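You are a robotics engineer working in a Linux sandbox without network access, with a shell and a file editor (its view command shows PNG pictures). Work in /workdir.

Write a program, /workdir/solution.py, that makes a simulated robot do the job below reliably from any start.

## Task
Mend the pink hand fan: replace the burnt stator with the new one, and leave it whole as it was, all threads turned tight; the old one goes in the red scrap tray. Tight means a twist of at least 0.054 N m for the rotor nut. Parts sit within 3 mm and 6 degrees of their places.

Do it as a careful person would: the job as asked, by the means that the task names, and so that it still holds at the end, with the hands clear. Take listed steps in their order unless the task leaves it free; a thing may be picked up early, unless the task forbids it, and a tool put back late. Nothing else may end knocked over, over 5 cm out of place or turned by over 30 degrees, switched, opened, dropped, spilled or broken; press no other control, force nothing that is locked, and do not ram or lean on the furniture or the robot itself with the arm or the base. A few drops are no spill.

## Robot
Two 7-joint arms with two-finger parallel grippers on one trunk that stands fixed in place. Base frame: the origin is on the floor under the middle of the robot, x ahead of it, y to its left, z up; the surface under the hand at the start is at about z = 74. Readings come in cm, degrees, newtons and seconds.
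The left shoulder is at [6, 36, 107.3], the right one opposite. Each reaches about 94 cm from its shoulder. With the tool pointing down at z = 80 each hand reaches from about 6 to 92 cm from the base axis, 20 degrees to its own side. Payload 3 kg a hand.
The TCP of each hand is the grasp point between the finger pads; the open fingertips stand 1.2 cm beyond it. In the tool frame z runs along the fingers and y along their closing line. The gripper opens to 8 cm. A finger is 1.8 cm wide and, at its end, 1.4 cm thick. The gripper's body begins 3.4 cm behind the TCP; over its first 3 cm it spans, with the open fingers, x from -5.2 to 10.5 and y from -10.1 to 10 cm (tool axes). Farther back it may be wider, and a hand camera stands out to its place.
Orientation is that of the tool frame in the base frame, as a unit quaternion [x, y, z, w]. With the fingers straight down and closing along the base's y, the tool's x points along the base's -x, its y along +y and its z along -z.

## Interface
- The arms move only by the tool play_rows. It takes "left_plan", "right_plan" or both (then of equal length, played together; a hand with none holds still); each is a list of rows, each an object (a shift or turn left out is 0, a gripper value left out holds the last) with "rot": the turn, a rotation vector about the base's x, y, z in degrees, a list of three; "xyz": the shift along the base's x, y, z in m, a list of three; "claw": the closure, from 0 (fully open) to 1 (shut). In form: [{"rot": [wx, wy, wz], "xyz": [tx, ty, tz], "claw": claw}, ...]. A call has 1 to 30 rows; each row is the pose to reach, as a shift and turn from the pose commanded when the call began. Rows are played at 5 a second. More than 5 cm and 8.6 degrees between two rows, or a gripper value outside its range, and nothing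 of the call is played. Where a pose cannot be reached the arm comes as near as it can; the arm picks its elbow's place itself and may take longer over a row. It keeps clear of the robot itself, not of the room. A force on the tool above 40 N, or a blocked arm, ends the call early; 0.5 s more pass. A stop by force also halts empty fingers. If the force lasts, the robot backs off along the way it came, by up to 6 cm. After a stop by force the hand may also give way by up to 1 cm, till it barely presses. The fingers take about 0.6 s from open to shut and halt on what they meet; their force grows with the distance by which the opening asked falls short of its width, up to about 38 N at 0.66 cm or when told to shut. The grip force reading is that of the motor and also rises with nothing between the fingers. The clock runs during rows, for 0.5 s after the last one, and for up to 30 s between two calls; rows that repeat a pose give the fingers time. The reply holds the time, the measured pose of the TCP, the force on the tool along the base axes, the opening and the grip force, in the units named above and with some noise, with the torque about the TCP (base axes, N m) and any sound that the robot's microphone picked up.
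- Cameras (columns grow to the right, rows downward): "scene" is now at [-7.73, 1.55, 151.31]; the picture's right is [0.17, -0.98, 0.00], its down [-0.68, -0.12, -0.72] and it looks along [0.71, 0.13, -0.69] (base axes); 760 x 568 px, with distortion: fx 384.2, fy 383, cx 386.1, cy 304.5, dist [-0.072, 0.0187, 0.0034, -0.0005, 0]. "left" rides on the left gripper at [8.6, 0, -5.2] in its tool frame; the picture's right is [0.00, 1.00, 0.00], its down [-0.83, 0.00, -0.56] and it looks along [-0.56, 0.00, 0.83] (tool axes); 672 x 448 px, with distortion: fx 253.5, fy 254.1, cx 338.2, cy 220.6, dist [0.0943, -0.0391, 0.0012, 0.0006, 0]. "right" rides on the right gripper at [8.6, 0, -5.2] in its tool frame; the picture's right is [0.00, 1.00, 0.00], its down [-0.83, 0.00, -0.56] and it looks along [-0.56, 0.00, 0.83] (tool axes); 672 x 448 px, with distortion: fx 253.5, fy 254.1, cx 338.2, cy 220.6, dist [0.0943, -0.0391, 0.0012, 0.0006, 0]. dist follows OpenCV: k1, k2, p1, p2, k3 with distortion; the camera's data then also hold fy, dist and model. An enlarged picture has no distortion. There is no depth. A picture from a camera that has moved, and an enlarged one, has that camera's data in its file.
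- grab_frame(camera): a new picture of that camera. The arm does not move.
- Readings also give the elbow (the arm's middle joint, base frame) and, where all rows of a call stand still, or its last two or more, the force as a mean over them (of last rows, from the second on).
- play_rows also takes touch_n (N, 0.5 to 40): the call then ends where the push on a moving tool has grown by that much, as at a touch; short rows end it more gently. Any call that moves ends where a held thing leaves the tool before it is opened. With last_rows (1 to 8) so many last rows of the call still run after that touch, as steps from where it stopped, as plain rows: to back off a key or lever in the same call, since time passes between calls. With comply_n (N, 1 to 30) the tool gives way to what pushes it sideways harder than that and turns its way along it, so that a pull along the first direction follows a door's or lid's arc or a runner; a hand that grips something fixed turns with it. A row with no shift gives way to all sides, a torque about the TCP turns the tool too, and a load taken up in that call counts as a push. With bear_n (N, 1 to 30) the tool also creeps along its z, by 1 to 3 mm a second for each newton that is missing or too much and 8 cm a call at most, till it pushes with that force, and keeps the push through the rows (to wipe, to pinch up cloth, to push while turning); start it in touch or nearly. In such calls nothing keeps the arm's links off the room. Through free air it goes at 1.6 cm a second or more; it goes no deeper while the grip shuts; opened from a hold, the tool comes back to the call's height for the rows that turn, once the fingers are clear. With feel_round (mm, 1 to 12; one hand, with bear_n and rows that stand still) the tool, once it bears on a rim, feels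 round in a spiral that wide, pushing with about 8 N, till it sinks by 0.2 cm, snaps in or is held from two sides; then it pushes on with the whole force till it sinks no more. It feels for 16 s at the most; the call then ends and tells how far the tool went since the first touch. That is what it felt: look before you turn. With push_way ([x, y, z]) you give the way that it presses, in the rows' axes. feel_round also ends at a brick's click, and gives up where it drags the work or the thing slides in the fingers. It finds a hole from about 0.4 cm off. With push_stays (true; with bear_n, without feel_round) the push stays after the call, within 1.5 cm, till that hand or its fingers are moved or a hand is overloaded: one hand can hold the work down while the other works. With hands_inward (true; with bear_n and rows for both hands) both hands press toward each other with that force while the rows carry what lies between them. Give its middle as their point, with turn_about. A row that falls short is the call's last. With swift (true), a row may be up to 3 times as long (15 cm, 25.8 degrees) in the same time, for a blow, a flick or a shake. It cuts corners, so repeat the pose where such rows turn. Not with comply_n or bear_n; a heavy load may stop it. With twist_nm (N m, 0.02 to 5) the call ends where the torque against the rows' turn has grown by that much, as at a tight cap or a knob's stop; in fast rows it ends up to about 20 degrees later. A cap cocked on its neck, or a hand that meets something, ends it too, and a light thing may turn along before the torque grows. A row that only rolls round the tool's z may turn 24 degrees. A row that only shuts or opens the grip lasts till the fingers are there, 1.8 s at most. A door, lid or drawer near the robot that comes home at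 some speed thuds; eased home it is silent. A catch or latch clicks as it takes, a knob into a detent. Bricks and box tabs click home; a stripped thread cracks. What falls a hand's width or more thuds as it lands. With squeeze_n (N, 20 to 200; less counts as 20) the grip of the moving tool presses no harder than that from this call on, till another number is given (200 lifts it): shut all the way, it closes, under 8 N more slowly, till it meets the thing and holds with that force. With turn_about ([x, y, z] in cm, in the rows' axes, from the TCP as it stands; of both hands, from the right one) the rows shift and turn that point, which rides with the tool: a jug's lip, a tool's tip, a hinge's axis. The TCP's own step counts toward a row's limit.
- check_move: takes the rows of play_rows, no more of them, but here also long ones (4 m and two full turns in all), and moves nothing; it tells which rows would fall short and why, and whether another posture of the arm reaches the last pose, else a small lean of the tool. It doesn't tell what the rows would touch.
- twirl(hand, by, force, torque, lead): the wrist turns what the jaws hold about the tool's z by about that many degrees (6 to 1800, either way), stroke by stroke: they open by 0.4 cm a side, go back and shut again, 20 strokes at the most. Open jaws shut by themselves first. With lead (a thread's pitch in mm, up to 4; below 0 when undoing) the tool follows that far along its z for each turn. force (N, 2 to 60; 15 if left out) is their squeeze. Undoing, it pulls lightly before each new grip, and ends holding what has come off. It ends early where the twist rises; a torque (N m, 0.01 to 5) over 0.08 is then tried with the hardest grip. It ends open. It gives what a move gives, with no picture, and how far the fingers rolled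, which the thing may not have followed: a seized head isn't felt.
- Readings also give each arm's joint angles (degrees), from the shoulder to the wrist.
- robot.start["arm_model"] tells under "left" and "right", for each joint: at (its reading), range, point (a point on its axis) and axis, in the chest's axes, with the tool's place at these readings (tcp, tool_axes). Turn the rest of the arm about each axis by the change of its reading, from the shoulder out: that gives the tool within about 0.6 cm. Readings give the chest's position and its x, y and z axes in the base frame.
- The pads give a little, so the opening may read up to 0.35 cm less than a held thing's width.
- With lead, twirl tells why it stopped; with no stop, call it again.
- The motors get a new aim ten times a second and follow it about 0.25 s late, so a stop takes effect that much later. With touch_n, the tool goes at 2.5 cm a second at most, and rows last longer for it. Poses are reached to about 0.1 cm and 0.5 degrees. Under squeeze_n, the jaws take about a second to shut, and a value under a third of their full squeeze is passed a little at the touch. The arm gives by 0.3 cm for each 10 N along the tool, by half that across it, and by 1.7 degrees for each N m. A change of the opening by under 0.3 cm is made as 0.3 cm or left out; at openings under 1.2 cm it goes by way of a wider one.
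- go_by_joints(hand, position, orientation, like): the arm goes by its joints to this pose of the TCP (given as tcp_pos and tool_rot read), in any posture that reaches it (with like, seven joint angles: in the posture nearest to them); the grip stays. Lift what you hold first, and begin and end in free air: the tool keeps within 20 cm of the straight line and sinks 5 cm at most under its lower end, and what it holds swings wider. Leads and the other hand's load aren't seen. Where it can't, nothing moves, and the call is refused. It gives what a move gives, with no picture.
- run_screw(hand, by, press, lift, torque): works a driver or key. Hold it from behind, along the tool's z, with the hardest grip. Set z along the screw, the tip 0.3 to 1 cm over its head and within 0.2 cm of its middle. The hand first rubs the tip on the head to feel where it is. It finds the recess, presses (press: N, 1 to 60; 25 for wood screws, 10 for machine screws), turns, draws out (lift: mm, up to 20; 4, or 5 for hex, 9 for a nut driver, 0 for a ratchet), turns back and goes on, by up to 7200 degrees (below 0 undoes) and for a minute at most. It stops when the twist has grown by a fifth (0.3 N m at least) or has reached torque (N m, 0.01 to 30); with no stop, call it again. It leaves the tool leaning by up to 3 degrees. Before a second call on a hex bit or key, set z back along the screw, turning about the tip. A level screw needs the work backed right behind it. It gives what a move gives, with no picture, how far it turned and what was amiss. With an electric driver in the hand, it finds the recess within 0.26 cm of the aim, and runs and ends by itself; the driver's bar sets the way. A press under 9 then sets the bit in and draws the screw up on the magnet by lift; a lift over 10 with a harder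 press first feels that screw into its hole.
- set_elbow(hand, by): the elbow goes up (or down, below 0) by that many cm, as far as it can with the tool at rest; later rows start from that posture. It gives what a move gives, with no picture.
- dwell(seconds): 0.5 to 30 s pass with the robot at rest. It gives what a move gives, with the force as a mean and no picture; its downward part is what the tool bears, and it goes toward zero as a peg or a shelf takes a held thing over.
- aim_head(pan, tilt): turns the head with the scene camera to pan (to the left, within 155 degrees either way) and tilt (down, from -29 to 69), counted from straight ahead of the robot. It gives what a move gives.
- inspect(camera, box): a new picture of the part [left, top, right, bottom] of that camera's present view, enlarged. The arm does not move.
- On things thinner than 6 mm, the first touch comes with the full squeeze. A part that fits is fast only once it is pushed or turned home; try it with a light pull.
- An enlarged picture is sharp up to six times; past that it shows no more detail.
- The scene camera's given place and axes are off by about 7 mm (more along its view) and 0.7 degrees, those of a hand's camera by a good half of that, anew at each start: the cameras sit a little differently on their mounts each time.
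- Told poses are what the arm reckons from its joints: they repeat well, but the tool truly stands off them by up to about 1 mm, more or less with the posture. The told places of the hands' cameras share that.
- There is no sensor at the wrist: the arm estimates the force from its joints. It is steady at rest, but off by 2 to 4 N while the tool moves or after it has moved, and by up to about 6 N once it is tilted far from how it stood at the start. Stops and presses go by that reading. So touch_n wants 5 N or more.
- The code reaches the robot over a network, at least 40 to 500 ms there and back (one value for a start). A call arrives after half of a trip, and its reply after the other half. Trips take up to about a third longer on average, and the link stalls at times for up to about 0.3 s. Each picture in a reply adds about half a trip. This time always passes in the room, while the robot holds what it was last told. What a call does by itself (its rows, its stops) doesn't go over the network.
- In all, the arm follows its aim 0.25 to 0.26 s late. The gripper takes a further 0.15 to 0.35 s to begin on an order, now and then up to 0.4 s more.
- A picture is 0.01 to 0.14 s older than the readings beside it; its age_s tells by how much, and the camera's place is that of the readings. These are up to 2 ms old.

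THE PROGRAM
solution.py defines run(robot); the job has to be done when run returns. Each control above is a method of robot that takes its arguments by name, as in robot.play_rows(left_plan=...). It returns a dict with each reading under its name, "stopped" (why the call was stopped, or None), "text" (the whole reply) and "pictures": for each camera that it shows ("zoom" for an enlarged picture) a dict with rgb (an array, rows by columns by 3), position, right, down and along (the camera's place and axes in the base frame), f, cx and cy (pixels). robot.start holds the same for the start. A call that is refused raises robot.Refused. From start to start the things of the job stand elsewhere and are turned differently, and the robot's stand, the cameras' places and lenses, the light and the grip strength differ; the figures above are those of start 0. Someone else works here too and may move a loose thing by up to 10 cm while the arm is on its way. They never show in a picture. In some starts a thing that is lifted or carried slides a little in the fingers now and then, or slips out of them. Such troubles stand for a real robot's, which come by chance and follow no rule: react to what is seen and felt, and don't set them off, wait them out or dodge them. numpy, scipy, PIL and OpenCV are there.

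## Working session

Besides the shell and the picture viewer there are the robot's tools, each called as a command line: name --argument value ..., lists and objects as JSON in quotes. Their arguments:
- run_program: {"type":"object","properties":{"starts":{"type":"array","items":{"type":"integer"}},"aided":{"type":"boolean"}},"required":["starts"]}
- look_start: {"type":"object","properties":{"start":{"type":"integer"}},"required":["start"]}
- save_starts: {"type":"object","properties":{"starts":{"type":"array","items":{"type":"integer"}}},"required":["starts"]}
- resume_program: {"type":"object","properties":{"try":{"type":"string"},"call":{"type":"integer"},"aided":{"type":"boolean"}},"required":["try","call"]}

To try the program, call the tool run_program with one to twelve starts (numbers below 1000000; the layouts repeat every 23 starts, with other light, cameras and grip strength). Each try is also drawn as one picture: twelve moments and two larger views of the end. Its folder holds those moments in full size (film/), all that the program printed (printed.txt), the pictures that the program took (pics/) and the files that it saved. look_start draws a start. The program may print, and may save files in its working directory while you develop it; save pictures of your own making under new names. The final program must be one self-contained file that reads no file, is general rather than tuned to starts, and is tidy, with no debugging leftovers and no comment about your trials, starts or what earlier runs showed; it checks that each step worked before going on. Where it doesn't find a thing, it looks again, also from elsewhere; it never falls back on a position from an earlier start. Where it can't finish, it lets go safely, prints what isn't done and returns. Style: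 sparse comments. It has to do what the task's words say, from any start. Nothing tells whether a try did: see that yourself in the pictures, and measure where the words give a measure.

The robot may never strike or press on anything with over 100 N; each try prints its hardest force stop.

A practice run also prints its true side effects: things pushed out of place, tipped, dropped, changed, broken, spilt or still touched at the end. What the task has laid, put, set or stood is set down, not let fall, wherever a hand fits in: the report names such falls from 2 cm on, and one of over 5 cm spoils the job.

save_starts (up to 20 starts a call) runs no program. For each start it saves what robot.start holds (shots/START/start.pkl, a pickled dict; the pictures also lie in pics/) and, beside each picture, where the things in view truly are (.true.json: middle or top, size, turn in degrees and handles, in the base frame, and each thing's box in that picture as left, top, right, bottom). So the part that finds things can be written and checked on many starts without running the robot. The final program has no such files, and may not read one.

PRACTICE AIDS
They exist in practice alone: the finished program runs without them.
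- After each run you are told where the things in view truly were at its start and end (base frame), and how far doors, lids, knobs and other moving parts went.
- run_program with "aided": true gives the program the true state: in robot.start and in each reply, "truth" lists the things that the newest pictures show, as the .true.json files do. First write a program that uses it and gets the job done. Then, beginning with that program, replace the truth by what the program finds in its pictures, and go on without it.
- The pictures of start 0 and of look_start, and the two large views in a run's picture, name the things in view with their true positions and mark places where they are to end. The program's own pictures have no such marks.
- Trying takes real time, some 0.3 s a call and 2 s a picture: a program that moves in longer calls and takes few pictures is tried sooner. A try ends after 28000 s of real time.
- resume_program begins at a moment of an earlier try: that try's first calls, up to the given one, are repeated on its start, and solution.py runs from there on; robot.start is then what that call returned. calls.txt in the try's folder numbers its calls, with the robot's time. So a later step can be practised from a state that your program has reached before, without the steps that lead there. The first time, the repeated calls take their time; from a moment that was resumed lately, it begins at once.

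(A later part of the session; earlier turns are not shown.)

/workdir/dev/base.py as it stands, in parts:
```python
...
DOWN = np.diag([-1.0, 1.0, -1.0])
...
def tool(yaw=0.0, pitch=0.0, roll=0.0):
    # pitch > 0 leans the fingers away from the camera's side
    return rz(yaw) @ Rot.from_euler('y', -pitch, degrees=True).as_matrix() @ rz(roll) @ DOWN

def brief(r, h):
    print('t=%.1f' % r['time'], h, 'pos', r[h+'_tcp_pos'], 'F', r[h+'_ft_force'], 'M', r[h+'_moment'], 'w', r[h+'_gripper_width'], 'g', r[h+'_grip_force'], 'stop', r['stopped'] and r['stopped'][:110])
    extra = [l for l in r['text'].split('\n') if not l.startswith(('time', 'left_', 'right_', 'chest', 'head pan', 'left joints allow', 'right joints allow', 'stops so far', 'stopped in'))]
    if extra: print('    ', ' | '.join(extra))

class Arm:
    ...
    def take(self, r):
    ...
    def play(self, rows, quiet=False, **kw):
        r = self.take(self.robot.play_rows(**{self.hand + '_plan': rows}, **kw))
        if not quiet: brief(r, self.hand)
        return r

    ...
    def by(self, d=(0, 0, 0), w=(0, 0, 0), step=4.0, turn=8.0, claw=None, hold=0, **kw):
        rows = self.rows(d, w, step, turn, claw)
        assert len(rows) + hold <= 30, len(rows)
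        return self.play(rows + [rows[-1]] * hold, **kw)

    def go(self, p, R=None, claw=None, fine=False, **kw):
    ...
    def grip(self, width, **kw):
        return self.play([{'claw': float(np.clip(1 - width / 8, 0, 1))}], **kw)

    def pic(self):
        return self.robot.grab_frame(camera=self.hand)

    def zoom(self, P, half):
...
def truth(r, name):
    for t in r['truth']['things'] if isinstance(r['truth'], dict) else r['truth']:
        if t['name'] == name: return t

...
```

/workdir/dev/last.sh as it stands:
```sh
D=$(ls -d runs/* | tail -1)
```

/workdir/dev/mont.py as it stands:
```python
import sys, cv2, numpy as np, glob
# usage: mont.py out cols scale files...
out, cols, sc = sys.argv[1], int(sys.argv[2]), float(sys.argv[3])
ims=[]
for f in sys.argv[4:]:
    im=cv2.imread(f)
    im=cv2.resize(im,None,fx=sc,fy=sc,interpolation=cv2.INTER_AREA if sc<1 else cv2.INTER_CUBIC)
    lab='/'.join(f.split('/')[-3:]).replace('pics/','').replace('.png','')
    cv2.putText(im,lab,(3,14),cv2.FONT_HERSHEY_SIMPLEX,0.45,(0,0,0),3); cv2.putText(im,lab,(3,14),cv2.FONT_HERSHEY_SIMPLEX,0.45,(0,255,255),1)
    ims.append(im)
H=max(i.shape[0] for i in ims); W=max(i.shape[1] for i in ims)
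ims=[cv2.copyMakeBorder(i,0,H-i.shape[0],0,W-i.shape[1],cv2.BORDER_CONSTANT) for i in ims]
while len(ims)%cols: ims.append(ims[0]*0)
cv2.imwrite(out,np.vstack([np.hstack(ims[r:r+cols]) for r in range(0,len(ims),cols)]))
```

View /workdir/view/a.png

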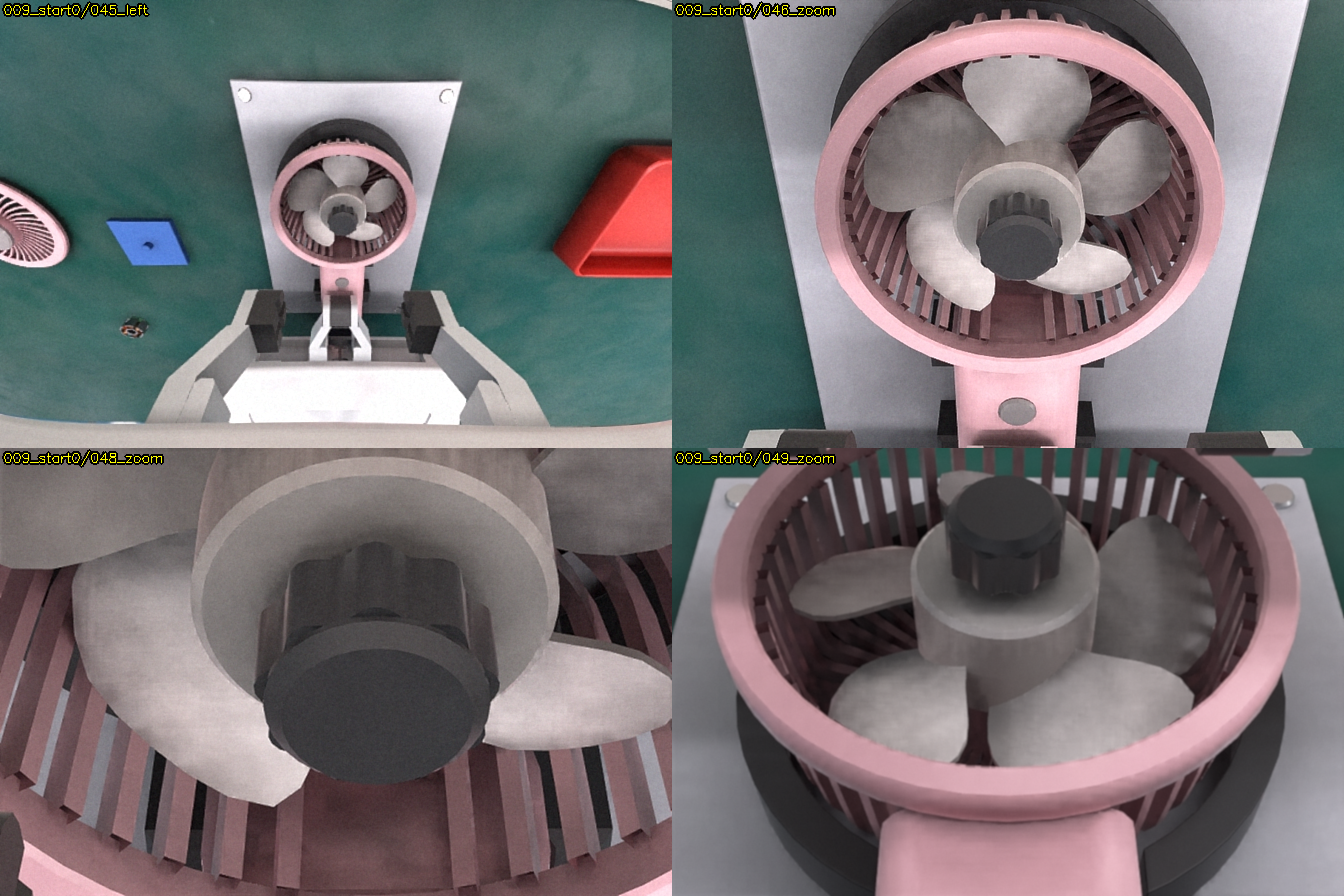

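```bash
cd /workdir && cat > dev/e5.py <<'EOF'
def run(robot):
    L, R = Arm(robot, 'left'), Arm(robot, 'right')
    G = np.array([74, 16.05, 80.6])
    R.by([0, 0, 2], step=0.5)
    R.by([-14, -8, 0])
    L.go(G + [0, 0, 2], tool(-200), claw=0.6)
    L.go([74, 16.05, 80.3], step=0.5)
    L.grip(0, squeeze_n=20)
    def st(r): print('     ', [(n, truth(r, n)['centre'], truth(r, n)['yaw']) for n in ('rotor nut', 'white rotor', 'pink hand fan')], [round(x, 2) for x in r['left_moment']], r['left_ft_force'], r['left_tcp_pos'][2])
    for i in range(6):
        r = L.by(w=[0, 0, 2.5], hold=1, quiet=True); st(r)
    for i in range(6):
        r = L.by(w=[0, 0, 42], turn=12, quiet=True); st(r)
    brief(r, 'left')
    L.zoom(G - [0, 0, 1.5], 1.7)
    L.grip(2.8)
    L.go(L.p, tool(-30), turn=20)
    L.go(L.p, tool(-60), turn=20)
    r = L.take(robot.twirl(hand='left', by=-360, force=15, lead=-1.0)); brief(r, 'left'); st(r); print(Rot.from_matrix(L.R @ DOWN).as_euler('zyx', degrees=True))
    L.zoom(G - [0, 0, 1.5], 1.7)
EOF
cat dev/base.py dev/e5.py > solution.py
```

```text
(no output)
```

resume_program --try "009_start0" --call 40 --aided true

```text
start 0: the program ran to its end; ended at 122 s after 23 calls; force stops 0; side effects: none; picture: runs/010_start0/film.png
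truly, at the start (base frame, cm): new stator middle [55.9, 39.3, 74.6], turned -10.0 degrees; white rotor middle [74.2, 16.0, 77.8], turned -90.0 degrees; front guard middle [74.0, 16.0, 79.6], turned -90.0 degrees; rework scrap top [72.0, -9.0, 74.4], turned -90.0 degrees; red scrap tray middle [72.0, -9.0, 75.5], turned -90.0 degrees; spare part peg middle [68.0, 33.0, 74.6], turned -90.0 degrees; pink hand fan middle [69.9, 16.0, 77.2], turned -90.0 degrees
truly, at the end (base frame, cm): new stator middle [55.9, 39.3, 74.6], turned -10.0 degrees; white rotor middle [74.2, 16.2, 77.8], turned -89.0 degrees; rotor nut middle [74.0, 16.2, 79.6], turned 172.0 degrees; front guard middle [70.0, 44.0, 75.0], turned -89.0 degrees; rework scrap top [72.0, -9.0, 74.4], turned -90.0 degrees; pink hand fan middle [69.9, 16.1, 77.2], turned -89.0 degrees; spare part peg middle [68.0, 33.0, 74.6], turned -90.0 degrees; leaflet middle [94.7, 7.0, 87.3], turned -92.0 degrees; red scrap tray middle [72.0, -9.0, 75.5], turned -90.0 degrees
 ('pink hand fan', [69.9, 16.0, 77.2], -89.0)] [0.0, -0.09, -0.14] [0.0, 0.6, -0.6] 80.27
      [('rotor nut', [74.0, 16.1, 79.4], -85.0), ('white rotor', [74.2, 16.1, 77.8], -89.0), ('pink hand fan', [69.9, 16.0, 77.2], -89.0)] [0.09, -0.05, -0.09] [-0.2, 0.7, 0.7] 80.27
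      [('rotor nut', [74.0, 16.1, 79.4], -82.0), ('white rotor', [74.2, 16.1, 77.8], -89.0), ('pink hand fan', [69.9, 16.1, 77.2], -89.0)] [0.14, 0.07, -0.09] [-0.8, -0.2, 1.1] 80.27
      [('rotor nut', [74.0, 16.2, 79.4], -80.0), ('white rotor', [74.2, 16.1, 77.8], -89.0), ('pink hand fan', [69.9, 16.1, 77.2], -89.0)] [0.1, -0.03, -0.1] [-0.4, -0.1, 1.8] 80.27
      [('rotor nut', [73.9, 16.1, 79.5], -38.0), ('white rotor', [74.1, 16.1, 77.8], -89.0), ('pink hand fan', [69.8, 16.0, 77.2], -89.0)] [0.32, 0.18, 0.08] [1.5, -1.6, -0.3] 80.28
      [('rotor nut', [74.0, 16.2, 79.5], 4.0), ('white rotor', [74.1, 16.2, 77.8], -89.0), ('pink hand fan', [69.8, 16.1, 77.2], -89.0)] [0.16, -0.02, -0.04] [0.5, -0.3, -1.3] 80.29
      [('rotor nut', [73.9, 16.2, 79.5], 47.0), ('white rotor', [74.1, 16.2, 77.8], -89.0), ('pink hand fan', [69.8, 16.1, 77.2], -89.0)] [-0.07, 0.18, -0.02] [1.5, -0.6, 0.2] 80.3
      [('rotor nut', [73.9, 16.2, 79.5], 88.0), ('white rotor', [74.1, 16.1, 77.8], -89.0), ('pink hand fan', [69.8, 16.1, 77.2], -89.0)] [0.08, 0.05, -0.01] [-0.2, -0.7, 2.6] 80.31
      [('rotor nut', [73.9, 16.2, 79.5], 130.0), ('white rotor', [74.1, 16.1, 77.8], -89.0), ('pink hand fan', [69.8, 16.1, 77.2], -89.0)] [0.12, 0.11, 0.02] [0.6, -1.2, -0.1] 80.32
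      [('rotor nut', [73.9, 16.2, 79.5], 173.0), ('white rotor', [74.1, 16.1, 77.8], -89.0), ('pink hand fan', [69.8, 16.1, 77.2], -89.0)] [0.05, 0.0, -0.09] [-0.1, -1.8, 0.2] 80.32
t=79.1 left pos [73.92, 16.11, 80.32] F [-0.1, -1.8, 0.2] M [0.05, 0.0, -0.09] w 1.79 g 17.4 stop None
t=80.5 left pos [73.91, 16.11, 80.32] F [-0.1, -1.8, 0.1] M [0.03, 0.0, -0.07] w 2.79 g 0.1 stop None
t=82.2 left pos [73.94, 16.08, 80.29] F [-1.1, -0.8, 0.5] M [0.14, -0.17, 0.15] w 2.79 g 0.0 stop None
t=83.3 left pos [73.96, 16.06, 80.31] F [0.0, 0.3, 0.4] M [0.01, 0.1, 0.07] w 2.79 g 0.1 stop None
t=121.3 left pos [74.0, 16.16, 80.53] F [0.6, -1.1, 0.8] M [0.11, 0.09, 0.08] w 2.91 g 0.1 stop None
     fingers rolled: -360.0 | strokes: 4
      [('rotor nut', [74.0, 16.2, 79.6], 172.0), ('white rotor', [74.2, 16.2, 77.8], -89.0), ('pink hand fan', [69.9, 16.1, 77.2], -89.0)] [0.11, 0.09, 0.08] [0.6, -1.1, 0.8] 80.53
[-59.49080683  -0.22747195  -0.52603903]
```

```bash
cd /workdir && . dev/last.sh; head -12 $D/printed.txt; tail -2 $D/calls.txt; python3 dev/mont.py view/a.png 2 0.8 $(ls $D/pics/*.png | tail -2)
```

```text
t=57.4 right pos [64.97, 15.87, 80.12] F [1.7, -2.3, -1.2] M [0.33, -0.34, 0.59] w 0.0 g 29.6 stop None
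t=59.2 right pos [50.96, 7.91, 80.13] F [1.8, -1.6, -2.1] M [0.23, -0.16, 0.51] w 0.0 g 29.3 stop None
t=61.2 left pos [74.05, 15.96, 82.62] F [-0.7, -0.3, 0.1] M [-0.03, -0.1, 0.05] w 3.2 g 0.2 stop None
t=62.8 left pos [73.93, 16.11, 80.26] F [-0.1, -2.1, 0.9] M [0.29, 0.02, 0.1] w 3.2 g 0.1 stop None
t=64.4 left pos [73.93, 16.11, 80.26] F [-0.3, -2.3, 0.9] M [0.29, 0.0, 0.11] w 1.81 g 17.6 stop None
      [('rotor nut', [74.0, 16.1, 79.4], -89.0), ('white rotor', [74.2, 16.1, 77.8], -89.0), ('pink hand fan', [69.9, 16.0, 77.2], -89.0)] [0.12, 0.06, 0.1] [-0.7, -1.6, 0.1] 80.26
      [('rotor nut', [74.0, 16.1, 79.4], -89.0), ('white rotor', [74.2, 16.1, 77.8], -89.0), ('pink hand fan', [69.9, 16.0, 77.2], -89.0)] [0.23, 0.01, -0.05] [-0.7, -0.2, -0.2] 80.27
      [('rotor nut', [74.0, 16.1, 79.4], -87.0), ('white rotor', [74.2, 16.1, 77.8], -89.0), ('pink hand fan', [69.9, 16.0, 77.2], -89.0)] [0.0, -0.09, -0.14] [0.0, 0.6, -0.6] 80.27
      [('rotor nut', [74.0, 16.1, 79.4], -85.0), ('white rotor', [74.2, 16.1, 77.8], -89.0), ('pink hand fan', [69.9, 16.0, 77.2], -89.0)] [0.09, -0.05, -0.09] [-0.2, 0.7, 0.7] 80.27
      [('rotor nut', [74.0, 16.1, 79.4], -82.0), ('white rotor', [74.2, 16.1, 77.8], -89.0), ('pink hand fan', [69.9, 16.1, 77.2], -89.0)] [0.14, 0.07, -0.09] [-0.8, -0.2, 1.1] 80.27
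      [('rotor nut', [74.0, 16.2, 79.4], -80.0), ('white rotor', [74.2, 16.1, 77.8], -89.0), ('pink hand fan', [69.9, 16.1, 77.2], -89.0)] [0.1, -0.03, -0.1] [-0.4, -0.1, 1.8] 80.27
      [('rotor nut', [73.9, 16.1, 79.5], -38.0), ('white rotor', [74.1, 16.1, 77.8], -89.0), ('pink hand fan', [69.8, 16.0, 77.2], -89.0)] [0.32, 0.18, 0.08] [1.5, -1.6, -0.3] 80.28
62 121.3 s twirl
63 121.4 s inspect
```

View /workdir/view/a.png

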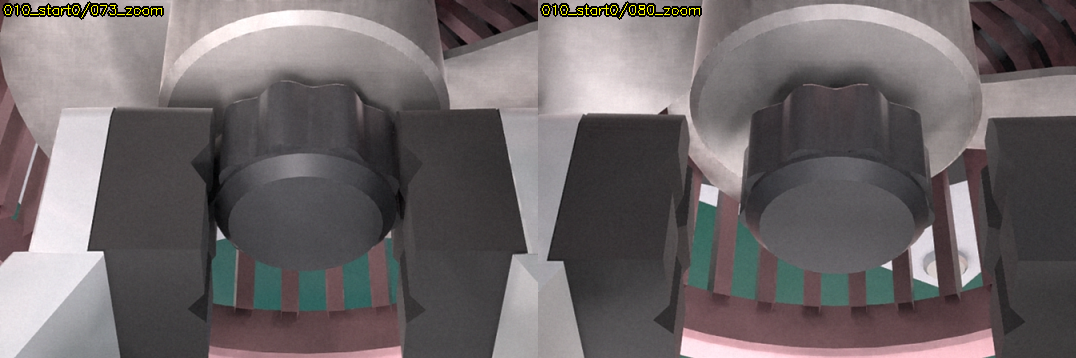

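```bash
cd /workdir && cat >> dev/base.py <<'EOF'

def st(r, *names):
    out = []
    for t in r['truth']:
        if any(n in t['name'] for n in names): out.append('%s %s y%s t%s z%s' % (t['name'], t.get('centre'), t['yaw'], t.get('tilt'), t.get('foot_top_z')))
    print('      T', '; '.join(out))
EOF
cat > dev/e6.py <<'EOF'
def run(robot):
    L, R = Arm(robot, 'left'), Arm(robot, 'right')
    G = np.array([74, 16.15, 80.6])
    for i in range(8):
        r = L.take(robot.twirl(hand='left', by=-180, force=15, lead=-1.25)); brief(r, 'left'); st(r, 'nut', 'fan'); print(Rot.from_matrix(L.R @ DOWN).as_euler('zyx', degrees=True))
        if L.w < 2.2: break
    st(L.by([0, 0, 2], step=0.5), 'nut', 'fan')
    L.zoom(L.p + [0, 0, -2], 2.5)
EOF
cat dev/base.py dev/e6.py > solution.py
```

```text
(no output)
```

resume_program --try "010_start0" --call 63 --aided true

```text
start 0: the program ran to its end; ended at 228 s after 7 calls; force stops 0; side effects: none; picture: runs/011_start0/film.png
truly, at the start (base frame, cm): new stator middle [55.9, 39.3, 74.6], turned -10.0 degrees; white rotor middle [74.2, 16.0, 77.8], turned -90.0 degrees; front guard middle [74.0, 16.0, 79.6], turned -90.0 degrees; rework scrap top [72.0, -9.0, 74.4], turned -90.0 degrees; red scrap tray middle [72.0, -9.0, 75.5], turned -90.0 degrees; spare part peg middle [68.0, 33.0, 74.6], turned -90.0 degrees; pink hand fan middle [69.9, 16.0, 77.2], turned -90.0 degrees
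truly, at the end (base frame, cm): new stator middle [55.9, 39.3, 74.6], turned -10.0 degrees; white rotor middle [74.0, 16.1, 77.8], turned -89.0 degrees; rotor nut middle [73.9, 16.1, 79.8], turned -35.0 degrees; front guard middle [70.0, 44.0, 75.0], turned -89.0 degrees; rework scrap top [72.0, -9.0, 74.4], turned -90.0 degrees; pink hand fan middle [69.7, 16.1, 77.2], turned -89.0 degrees; spare part peg middle [68.0, 33.0, 74.6], turned -90.0 degrees; leaflet middle [94.7, 7.0, 87.3], turned -92.0 degrees; red scrap tray middle [72.0, -9.0, 75.5], turned -90.0 degrees
t=145.0 left pos [73.96, 16.21, 80.72] F [-0.1, -0.5, 1.7] M [0.14, 0.05, 0.03] w 2.89 g 0.1 stop None
     fingers rolled: -180.0 | strokes: 3
      T rotor nut [74.0, 16.1, 79.6] y-10.0 t0 z[79.1, 80.1]; pink hand fan [69.9, 16.1, 77.2] y-89.0 t0 z[74.8, 79.6]
[-59.74986642  -0.56667854  -0.85420361]
t=168.5 left pos [73.95, 16.24, 80.9] F [0.4, -1.5, 2.0] M [0.06, 0.06, 0.0] w 2.87 g 0.0 stop None
     fingers rolled: -180.0 | strokes: 3
      T rotor nut [74.0, 16.2, 79.7] y169.0 t0 z[79.2, 80.2]; pink hand fan [69.9, 16.1, 77.2] y-89.0 t0 z[74.8, 79.6]
[-59.33684659  -0.95273199  -0.41087556]
t=192.6 left pos [74.0, 16.26, 81.15] F [-0.7, 0.8, 2.0] M [-0.15, -0.02, -0.06] w 2.87 g 0.0 stop None
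     fingers rolled: -180.0 | strokes: 3
      T rotor nut [74.2, 16.0, 79.7] y-12.0 t0 z[79.2, 80.2]; pink hand fan [70.0, 16.0, 77.2] y-89.0 t0 z[74.8, 79.6]
[-59.0802896   -1.01025718  -0.30909247]
t=216.7 left pos [73.94, 16.1, 81.34] F [1.7, -1.3, 0.6] M [0.11, 0.19, 0.01] w 2.89 g 0.1 stop None
     fingers rolled: -180.0 | strokes: 3
      T rotor nut [74.0, 16.1, 79.7] y166.0 t0 z[79.2, 80.2]; pink hand fan [69.8, 16.1, 77.2] y-89.0 t0 z[74.8, 79.6]
[-5.89773678e+01 -1.08053975e+00  4.74943257e-02]
t=225.9 left pos [73.92, 16.08, 81.89] F [1.1, -0.4, -0.5] M [0.02, 0.21, -0.06] w 0.0 g 0.0 stop the grip shut on nothing
     fingers rolled: -160.0 | strokes: 2 | stopped: the grip shut on nothing
      T rotor nut [73.9, 16.1, 79.8] y-35.0 t0 z[79.3, 80.3]; pink hand fan [69.7, 16.1, 77.2] y-89.0 t0 z[74.8, 79.6]
[ 1.01033750e+02 -1.14441124e+00 -5.22338876e-02]
t=227.3 left pos [73.94, 16.13, 83.89] F [1.3, -1.3, 0.2] M [0.17, 0.17, -0.01] w 0.0 g 0.0 stop None
      T rotor nut [73.9, 16.1, 79.8] y-35.0 t0 z[79.3, 80.3]; pink hand fan [69.7, 16.1, 77.2] y-89.0 t0 z[74.8, 79.6]
```

```bash
cd /workdir && . dev/last.sh; tail -2 $D/calls.txt; python3 dev/mont.py view/a.png 2 0.8 $(ls $D/pics/*.png | tail -1)
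```

```text
69 227.3 s play_rows
70 227.4 s inspect
```

View /workdir/view/a.png

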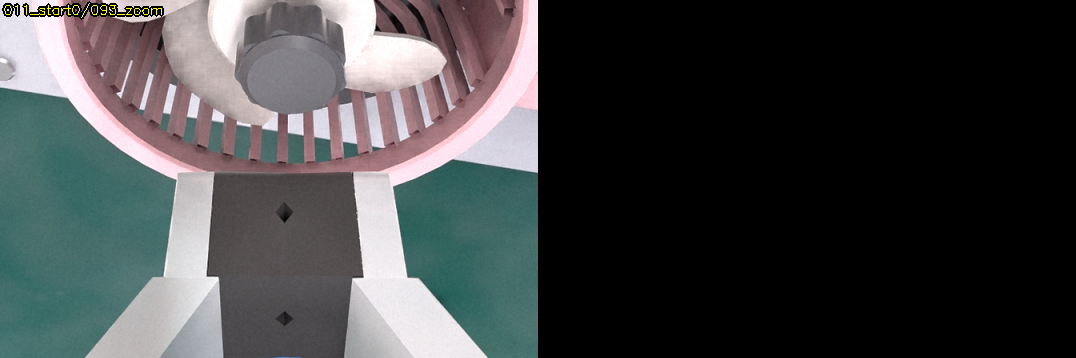

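```bash
cd /workdir && cat > dev/e7.py <<'EOF'
def run(robot):
    L, R = Arm(robot, 'left'), Arm(robot, 'right')
    L.go([73.9, 16.1, 83], tool(-20), claw=0.63, turn=8)
    L.go([73.9, 16.1, 83], tool(-180), turn=8)
    L.go([73.9, 16.1, 80.65], step=0.5)
    L.grip(0, squeeze_n=20)
    for i in range(7):
        r = L.by([0, 0, 0.4], step=0.2, quiet=True); st(r, 'nut', 'fan'); print(L.p, L.F)
        if truth(r, 'pink hand fan')['centre'][2] < 77.3: break
        L.by([0, 0, -0.39], w=[0, 0, 0], step=0.2, quiet=True)
        L.by(w=[0, 0, 40], quiet=True)
    st(L.by([0, 0, 2], step=0.5), 'nut', 'fan')
    L.zoom(L.p + [0, 0, -2], 2.5)
    R.pic()
    robot.inspect(camera='right', box=[280, 120, 420, 220])
EOF
cat dev/base.py dev/e7.py > solution.py
```

```text
(no output)
```

resume_program --try "011_start0" --call 70 --aided true

```text
start 0: the program ran to its end; ended at 267 s after 29 calls; force stops 0; side effects: rework fan was pushed out of place; rework nut is still touched; picture: runs/012_start0/film.png
truly, at the start (base frame, cm): new stator middle [55.9, 39.3, 74.6], turned -10.0 degrees; white rotor middle [74.2, 16.0, 77.8], turned -90.0 degrees; front guard middle [74.0, 16.0, 79.6], turned -90.0 degrees; rework scrap top [72.0, -9.0, 74.4], turned -90.0 degrees; red scrap tray middle [72.0, -9.0, 75.5], turned -90.0 degrees; spare part peg middle [68.0, 33.0, 74.6], turned -90.0 degrees; pink hand fan middle [69.9, 16.0, 77.2], turned -90.0 degrees
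truly, at the end (base frame, cm): new stator middle [55.9, 39.3, 74.6], turned -10.0 degrees; white rotor middle [74.1, 16.2, 79.8], turned -89.0 degrees; rotor nut middle [73.9, 16.2, 81.8], turned -118.0 degrees; front guard middle [70.0, 44.0, 75.0], turned -89.0 degrees; rework scrap top [72.0, -9.0, 74.4], turned -90.0 degrees; pink hand fan middle [69.7, 16.1, 79.2], turned -89.0 degrees; spare part peg middle [68.0, 33.0, 74.6], turned -90.0 degrees; leaflet middle [94.7, 7.0, 87.3], turned -92.0 degrees; red scrap tray middle [72.0, -9.0, 75.5], turned -90.0 degrees
t=231.3 left pos [73.87, 16.03, 82.96] F [0.1, -0.5, 0.9] M [0.04, 0.06, -0.06] w 3.0 g 0.0 stop None
t=236.0 left pos [73.9, 16.13, 82.96] F [1.1, -1.6, 1.1] M [0.09, 0.17, -0.04] w 3.0 g 0.0 stop None
t=237.6 left pos [73.91, 16.09, 80.7] F [0.7, -0.4, 1.2] M [0.04, 0.17, -0.03] w 3.0 g 0.1 stop None
t=239.0 left pos [73.92, 16.08, 80.72] F [0.7, -0.5, 1.4] M [0.05, 0.17, -0.03] w 1.81 g 18.2 stop None
      T rotor nut [73.8, 16.1, 80.1] y-35.0 t2 z[79.6, 80.6]; pink hand fan [69.8, 16.1, 77.4] y-90.0 t2 z[74.7, 80.1]
[73.91 16.09 81.07] [ 0.1 -0.4 -1.6]
      T rotor nut [73.9, 16.1, 80.1] y4.0 t1 z[79.5, 80.6]; pink hand fan [69.8, 16.1, 77.4] y-89.0 t2 z[74.7, 80.0]
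[73.89 16.1  81.02] [-0.3  1.1 -0.9]
      T rotor nut [73.9, 16.1, 80.1] y44.0 t0 z[79.6, 80.6]; pink hand fan [69.8, 16.1, 77.4] y-89.0 t0 z[75.0, 79.9]
[73.91 16.15 81.05] [ 0.9  0.2 -1. ]
      T rotor nut [73.9, 16.1, 80.1] y84.0 t0 z[79.6, 80.6]; pink hand fan [69.8, 16.0, 77.4] y-89.0 t0 z[75.0, 79.9]
[73.92 16.08 81.05] [ 0.  -1.8 -1.4]
      T rotor nut [73.9, 16.1, 80.1] y124.0 t1 z[79.6, 80.6]; pink hand fan [69.8, 16.1, 77.4] y-89.0 t1 z[74.7, 80.0]
[73.86 16.11 81.07] [-0.5 -0.9 -0.8]
      T rotor nut [73.9, 16.2, 80.1] y163.0 t1 z[79.6, 80.7]; pink hand fan [69.8, 16.1, 77.4] y-89.0 t2 z[74.7, 80.1]
[73.9  16.09 81.09] [-0.5 -0.7 -0.9]
      T rotor nut [73.9, 16.1, 80.1] y-158.0 t2 z[79.6, 80.7]; pink hand fan [69.8, 16.1, 77.4] y-89.0 t2 z[74.7, 80.1]
[73.91 16.05 81.1 ] [-0.1 -0.4 -1.7]
t=266.3 left pos [73.9, 16.1, 82.8] F [0.7, -0.5, -2.0] M [-0.06, 0.02, -0.11] w 1.78 g 18.0 stop None
      T rotor nut [73.9, 16.2, 81.8] y-118.0 t0 z[81.3, 82.3]; pink hand fan [69.7, 16.1, 79.2] y-89.0 t0 z[76.8, 81.6]
```

```bash
cd /workdir && . dev/last.sh; tail -1 $D/calls.txt; python3 dev/mont.py view/a.png 3 0.8 $(ls $D/pics/*.png | tail -3)
```

```text
99 266.8 s inspect
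```

View /workdir/view/a.png

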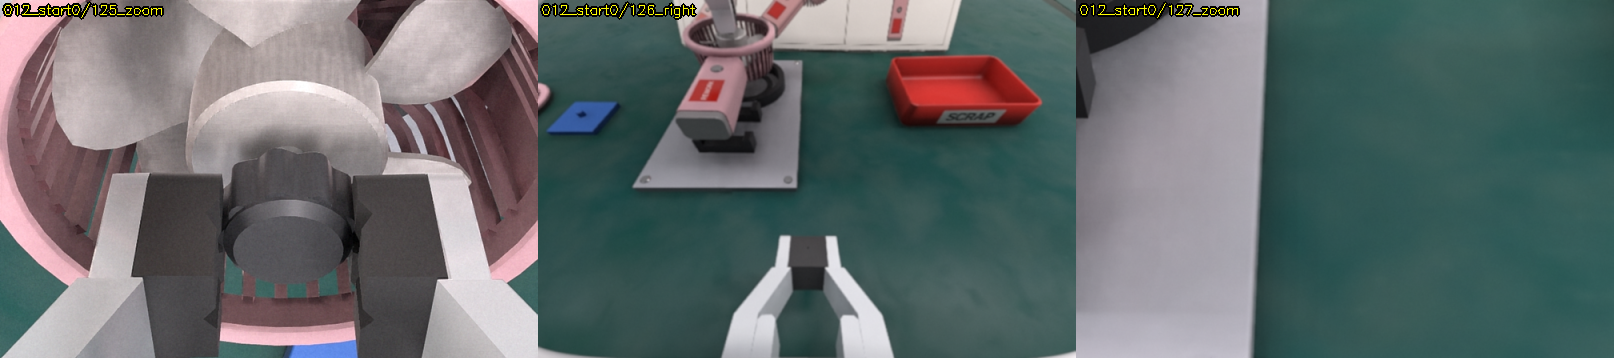

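```bash
cd /workdir && tail -7 runs/012_start0/calls.txt; cat > dev/e7.py <<'EOF'
def run(robot):
    L, R = Arm(robot, 'left'), Arm(robot, 'right')
    tot = 1782
    for k in range(10):
        L.play([{'claw': 0.65}], quiet=True)
        y = Rot.from_matrix(L.R @ DOWN).as_euler('zyx', degrees=True)[0]
        y = y - 360 if y > 130 else y
        L.by(w=[0, 0, -180 - y], turn=22, quiet=True)
        z = truth(L.r, 'rotor nut')['centre'][2]
        L.go([73.9, 16.1, z + 0.85], tool(-180), quiet=True)
        L.play([{'claw': 1}], quiet=True)
        L.by([0, 0, 0.02], w=[0, 0, 90], turn=20, quiet=True); tot += 90
        st(L.r, 'nut', 'fan')
        r = L.by([0, 0, 0.4], step=0.2, quiet=True); st(r, 'nut', 'fan'); print(tot, L.p, L.F)
        if truth(r, 'pink hand fan')['centre'][2] < 77.3: break
        L.by([0, 0, -0.4], step=0.2, quiet=True)
    st(L.by([0, 0, 2], step=0.5), 'nut', 'fan')
    L.zoom(L.p + [0, 0, -2], 2.5)
EOF
cat dev/base.py dev/e7.py > solution.py
```

```text
93 262.2 s play_rows
94 263.2 s play_rows
95 264.9 s play_rows
96 266.3 s play_rows
97 266.4 s inspect
98 266.6 s grab_frame
99 266.8 s inspect
```

resume_program --try "012_start0" --call 95 --aided true

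```text
start 0: the program ran to its end; ended at 311 s after 36 calls; force stops 0; side effects: rework nut is still touched; picture: runs/013_start0/film.png
truly, at the start (base frame, cm): new stator middle [55.9, 39.3, 74.6], turned -10.0 degrees; white rotor middle [74.2, 16.0, 77.8], turned -90.0 degrees; front guard middle [74.0, 16.0, 79.6], turned -90.0 degrees; rework scrap top [72.0, -9.0, 74.4], turned -90.0 degrees; red scrap tray middle [72.0, -9.0, 75.5], turned -90.0 degrees; spare part peg middle [68.0, 33.0, 74.6], turned -90.0 degrees; pink hand fan middle [69.9, 16.0, 77.2], turned -90.0 degrees
truly, at the end (base frame, cm): new stator middle [55.9, 39.3, 74.6], turned -10.0 degrees; white rotor middle [74.1, 16.2, 77.8], turned -89.0 degrees; rotor nut middle [73.9, 16.2, 82.3], turned -29.0 degrees; front guard middle [70.0, 44.0, 75.0], turned -89.0 degrees; rework scrap top [72.0, -9.0, 74.4], turned -90.0 degrees; pink hand fan middle [69.8, 16.1, 77.2], turned -89.0 degrees; spare part peg middle [68.0, 33.0, 74.6], turned -90.0 degrees; leaflet middle [94.7, 7.0, 87.3], turned -92.0 degrees; red scrap tray middle [72.0, -9.0, 75.5], turned -90.0 degrees
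      T rotor nut [74.0, 16.1, 79.9] y-28.0 t0 z[79.4, 80.4]; pink hand fan [69.8, 16.0, 77.2] y-89.0 t0 z[74.8, 79.6]
      T rotor nut [74.0, 16.1, 80.2] y-28.0 t0 z[79.7, 80.7]; pink hand fan [69.8, 16.0, 77.5] y-89.0 t0 z[75.1, 80.0]
1872 [73.95 16.09 81.02] [ 0.2 -0.9 -1.1]
      T rotor nut [73.9, 16.2, 79.9] y62.0 t1 z[79.4, 80.4]; pink hand fan [69.7, 16.1, 77.2] y-89.0 t1 z[74.7, 79.7]
      T rotor nut [73.9, 16.2, 80.2] y62.0 t1 z[79.7, 80.7]; pink hand fan [69.7, 16.1, 77.5] y-89.0 t1 z[74.9, 80.1]
1962 [73.88 16.06 81.08] [ 0.5 -0.8 -2.5]
      T rotor nut [73.9, 16.1, 79.9] y152.0 t0 z[79.4, 80.4]; pink hand fan [69.8, 16.1, 77.2] y-89.0 t0 z[74.8, 79.6]
      T rotor nut [73.9, 16.1, 80.3] y152.0 t0 z[79.8, 80.8]; pink hand fan [69.7, 16.1, 77.6] y-89.0 t0 z[75.2, 80.0]
2052 [73.92 16.07 81.08] [ 0.9 -0.7 -2.5]
      T rotor nut [73.9, 16.2, 79.9] y-118.0 t1 z[79.4, 80.5]; pink hand fan [69.8, 16.1, 77.2] y-89.0 t1 z[74.7, 79.7]
      T rotor nut [73.9, 16.3, 80.3] y-118.0 t1 z[79.7, 80.8]; pink hand fan [69.8, 16.1, 77.5] y-89.0 t1 z[75.0, 80.1]
2142 [73.92 16.16 81.09] [ 0.3 -1.5 -1.1]
      T rotor nut [73.9, 16.2, 79.9] y-29.0 t0 z[79.4, 80.4]; pink hand fan [69.8, 16.1, 77.2] y-89.0 t0 z[74.8, 79.6]
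      T rotor nut [73.9, 16.2, 80.4] y-29.0 t0 z[79.8, 80.9]; pink hand fan [69.8, 16.1, 77.2] y-89.0 t0 z[74.8, 79.6]
2232 [73.94 16.1  81.21] [-0.1  0.  -0.6]
t=310.9 left pos [73.9, 16.14, 83.18] F [1.5, -0.1, -1.4] M [0.04, 0.27, -0.08] w 1.85 g 16.6 stop None
      T rotor nut [73.9, 16.2, 82.3] y-29.0 t0 z[81.8, 82.8]; pink hand fan [69.8, 16.1, 77.2] y-89.0 t0 z[74.8, 79.6]
```

```bash
cd /workdir && . dev/last.sh; tail -1 $D/calls.txt; python3 dev/mont.py view/a.png 1 0.8 $(ls $D/pics/*.png | tail -1)
```

```text
131 311.0 s inspect
```

View /workdir/view/a.png

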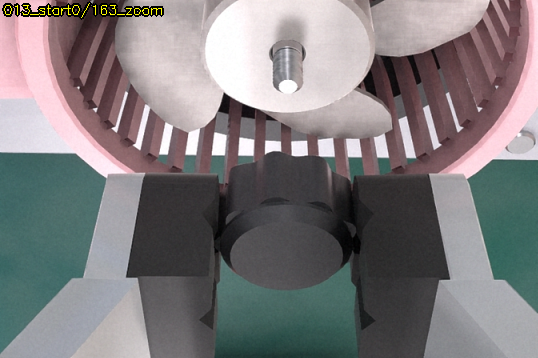

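```bash
cd /workdir && cat > dev/e8.py <<'EOF'
def run(robot):
    L, R = Arm(robot, 'left'), Arm(robot, 'right')
    L.go([72, 26, 84], tool(-90))
    L.go([74, 27, 76.2])
    L.by([0, 0, -1.5], step=0.2, touch_n=5)
    st(L.grip(3), 'nut')
    L.by([0, 0, 9])
    L.go([73.95, 16.1, 83], tool(0), claw=0.5)
    L.zoom([74, 16, 78.5], 4.7)
    L.zoom([74, 16, 79], 1.5)
    L.go([73.95, 16.1, 80.2], step=1)
    L.by([0, 0, -1.5], step=0.15, touch_n=5)
    st(L.r, 'rotor', 'fan')
    L.by([0, 0, 0.15])
    L.grip(0, squeeze_n=20)
    L.zoom([74, 16, 78.5], 4)
    for i in range(3):
        st(L.by([0, 0, 0.2]), 'white', 'fan')
    if truth(L.r, 'pink hand fan')['centre'][2] < 77.3:
        st(L.by([0, 0, 3], step=0.4), 'white', 'fan', 'burnt')
        L.zoom([74, 16, 78.5], 4)
        L.by([0, 0, 2], step=1)
        L.go([58, 28, 85])
        L.go([58, 28, 78])
        L.by([0, 0, -2.5], step=0.2, touch_n=5)
        st(L.grip(4.5), 'white')
        L.by([0, 0, 6])
        L.zoom([58, 28, 75], 4.5)
        L.by([0, 0, 3])
        L.go([73.95, 16.1, 85])
        st(L.zoom([74, 16, 77.5], 4.7), 'burnt')
        L.zoom([74, 16, 77.5], 1.8)
EOF
cat dev/base.py dev/e8.py > solution.py
```

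```text
(no output)
```

resume_program --try "013_start0" --call 131 --aided true

```text
start 0: the program ran to its end; ended at 346 s after 29 calls; force stops 0; side effects: none; picture: runs/014_start0/film.png
truly, at the start (base frame, cm): new stator middle [55.9, 39.3, 74.6], turned -10.0 degrees; white rotor middle [74.2, 16.0, 77.8], turned -90.0 degrees; front guard middle [74.0, 16.0, 79.6], turned -90.0 degrees; rework scrap top [72.0, -9.0, 74.4], turned -90.0 degrees; red scrap tray middle [72.0, -9.0, 75.5], turned -90.0 degrees; spare part peg middle [68.0, 33.0, 74.6], turned -90.0 degrees; pink hand fan middle [69.9, 16.0, 77.2], turned -90.0 degrees
truly, at the end (base frame, cm): new stator middle [55.9, 39.3, 74.6], turned -10.0 degrees; white rotor middle [58.2, 28.0, 75.0], turned -89.0 degrees; rotor nut middle [74.0, 27.1, 74.5], turned -29.0 degrees; front guard middle [70.0, 44.0, 75.0], turned -89.0 degrees; burnt stator middle [73.9, 16.1, 77.2], turned -89.0 degrees; rework scrap top [72.0, -9.0, 74.4], turned -90.0 degrees; pink hand fan middle [69.8, 16.0, 77.2], turned -89.0 degrees; spare part peg middle [68.0, 33.0, 74.6], turned -90.0 degrees; leaflet middle [94.7, 7.0, 87.3], turned -92.0 degrees; red scrap tray middle [72.0, -9.0, 75.5], turned -90.0 degrees
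 0.9, 2.0] M [-0.01, 0.23, 0.0] w 4.04 g 0.3 stop stopped in row 10 (left hand): the force on the tool changed by as much as was asked; the commanded pose now l
      T white rotor [74.1, 16.1, 77.8] y-89.0 t2 z[76.6, 79.0]; rotor nut [74.0, 27.1, 74.5] y-29.0 t0 z[74.0, 75.0]; pink hand fan [69.8, 16.1, 77.2] y-89.0 t0 z[74.8, 79.6]
t=328.0 left pos [73.99, 16.07, 79.2] F [1.6, 0.8, 0.4] M [0.02, 0.2, -0.12] w 4.04 g 0.0 stop None
t=329.4 left pos [73.99, 16.05, 79.21] F [1.6, 0.8, 0.5] M [0.04, 0.2, -0.1] w 2.96 g 18.4 stop None
t=330.4 left pos [73.98, 16.03, 79.43] F [0.9, 0.7, -0.8] M [-0.02, 0.18, -0.03] w 2.96 g 19.0 stop None
      T white rotor [74.1, 16.1, 78.0] y-89.0 t0 z[77.0, 79.0]; pink hand fan [69.8, 16.0, 77.2] y-89.0 t0 z[74.8, 79.6]
t=331.2 left pos [73.99, 16.03, 79.61] F [0.9, 0.5, -1.3] M [0.06, 0.27, -0.22] w 2.96 g 18.6 stop None
      T white rotor [74.1, 16.1, 78.2] y-89.0 t0 z[77.2, 79.2]; pink hand fan [69.8, 16.0, 77.2] y-89.0 t0 z[74.8, 79.6]
t=332.1 left pos [73.98, 16.04, 79.81] F [1.3, 0.1, -2.0] M [-0.14, 0.16, -0.11] w 2.96 g 18.8 stop None
      T white rotor [74.1, 16.1, 78.4] y-89.0 t0 z[77.4, 79.4]; pink hand fan [69.8, 16.0, 77.2] y-89.0 t0 z[74.8, 79.6]
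t=334.3 left pos [73.93, 16.1, 82.85] F [0.4, -1.3, -1.8] M [0.08, 0.02, -0.15] w 2.96 g 18.9 stop None
      T white rotor [74.1, 16.1, 81.4] y-89.0 t0 z[80.4, 82.4]; pink hand fan [69.8, 16.0, 77.2] y-89.0 t0 z[74.8, 79.6]
t=335.5 left pos [73.91, 16.11, 84.83] F [0.2, -0.2, -1.9] M [-0.03, 0.12, -0.16] w 2.96 g 19.2 stop None
t=337.3 left pos [57.99, 27.96, 84.97] F [1.2, -0.7, 2.2] M [0.23, 0.15, -0.12] w 2.96 g 19.5 stop None
t=338.3 left pos [58.05, 27.97, 78.04] F [0.3, 0.7, 0.1] M [-0.06, 0.14, -0.13] w 2.96 g 19.0 stop None
t=341.0 left pos [58.07, 27.99, 76.38] F [0.6, -0.8, 0.7] M [0.18, 0.18, 0.12] w 2.96 g 19.0 stop stopped in row 10 (left hand): the force on the tool changed by as much as was asked; the commanded pose now l
t=342.2 left pos [58.07, 27.99, 76.37] F [0.5, -0.7, 0.7] M [0.17, 0.17, 0.11] w 4.47 g 0.0 stop None
      T white rotor [58.2, 28.0, 75.0] y-89.0 t0 z[74.0, 76.0]
t=343.3 left pos [58.02, 28.0, 82.32] F [0.5, -1.1, -1.4] M [0.04, 0.12, -0.08] w 4.47 g 0.0 stop None
t=344.3 left pos [57.97, 28.02, 85.32] F [1.6, -0.7, -0.4] M [0.05, 0.39, 0.0] w 4.47 g 0.0 stop None
t=345.9 left pos [73.98, 16.07, 85.06] F [0.2, -1.5, 0.5] M [-0.07, 0.04, -0.12] w 4.47 g 0.0 stop None
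      T burnt stator [73.9, 16.1, 77.2] y-89.0 t0 z[76.6, 77.8]
```

```bash
cd /workdir && . dev/last.sh; head -12 $D/printed.txt | cut -c1-200; tail -1 $D/calls.txt; python3 dev/mont.py view/a.png 3 0.85 $(ls $D/pics/*.png | awk -F/ '$NF>"164"')
```

```text
t=313.1 left pos [72.03, 25.86, 84.04] F [0.6, 0.8, 1.0] M [-0.01, 0.24, 0.03] w 1.85 g 17.3 stop None
t=314.4 left pos [73.94, 27.03, 76.16] F [0.1, -1.5, 2.0] M [0.13, 0.19, -0.08] w 1.85 g 17.1 stop None
t=316.6 left pos [74.02, 27.0, 75.34] F [0.7, -1.3, 2.5] M [0.0, 0.24, 0.13] w 1.85 g 17.5 stop stopped in row 8 (left hand): the force on the tool changed by as much as was asked; the commanded pose 
t=318.6 left pos [74.03, 27.1, 75.35] F [1.0, -1.9, 1.9] M [0.05, 0.17, 0.15] w 3.04 g 0.0 stop None
      T rotor nut [74.0, 27.1, 74.5] y-29.0 t0 z[74.0, 75.0]
t=319.8 left pos [73.92, 27.1, 84.24] F [1.6, -0.6, -0.1] M [0.08, 0.2, -0.07] w 3.04 g 0.1 stop None
t=322.8 left pos [74.01, 16.11, 83.07] F [-0.8, -0.7, 0.3] M [0.0, 0.02, -0.04] w 4.04 g 0.0 stop None
t=324.4 left pos [73.98, 16.04, 80.2] F [-0.5, 0.2, 2.1] M [0.04, -0.02, 0.05] w 4.04 g 0.1 stop None
t=327.2 left pos [74.0, 16.03, 79.11] F [1.4, 0.9, 2.0] M [-0.01, 0.23, 0.0] w 4.04 g 0.3 stop stopped in row 10 (left hand): the force on the tool changed by as much as was asked; the commanded pose 
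      T white rotor [74.1, 16.1, 77.8] y-89.0 t2 z[76.6, 79.0]; rotor nut [74.0, 27.1, 74.5] y-29.0 t0 z[74.0, 75.0]; pink hand fan [69.8, 16.1, 77.2] y-89.0 t0 z[74.8, 79.6]
t=328.0 left pos [73.99, 16.07, 79.2] F [1.6, 0.8, 0.4] M [0.02, 0.2, -0.12] w 4.04 g 0.0 stop None
t=329.4 left pos [73.99, 16.05, 79.21] F [1.6, 0.8, 0.5] M [0.04, 0.2, -0.1] w 2.96 g 18.4 stop None
160 346.2 s inspect
```

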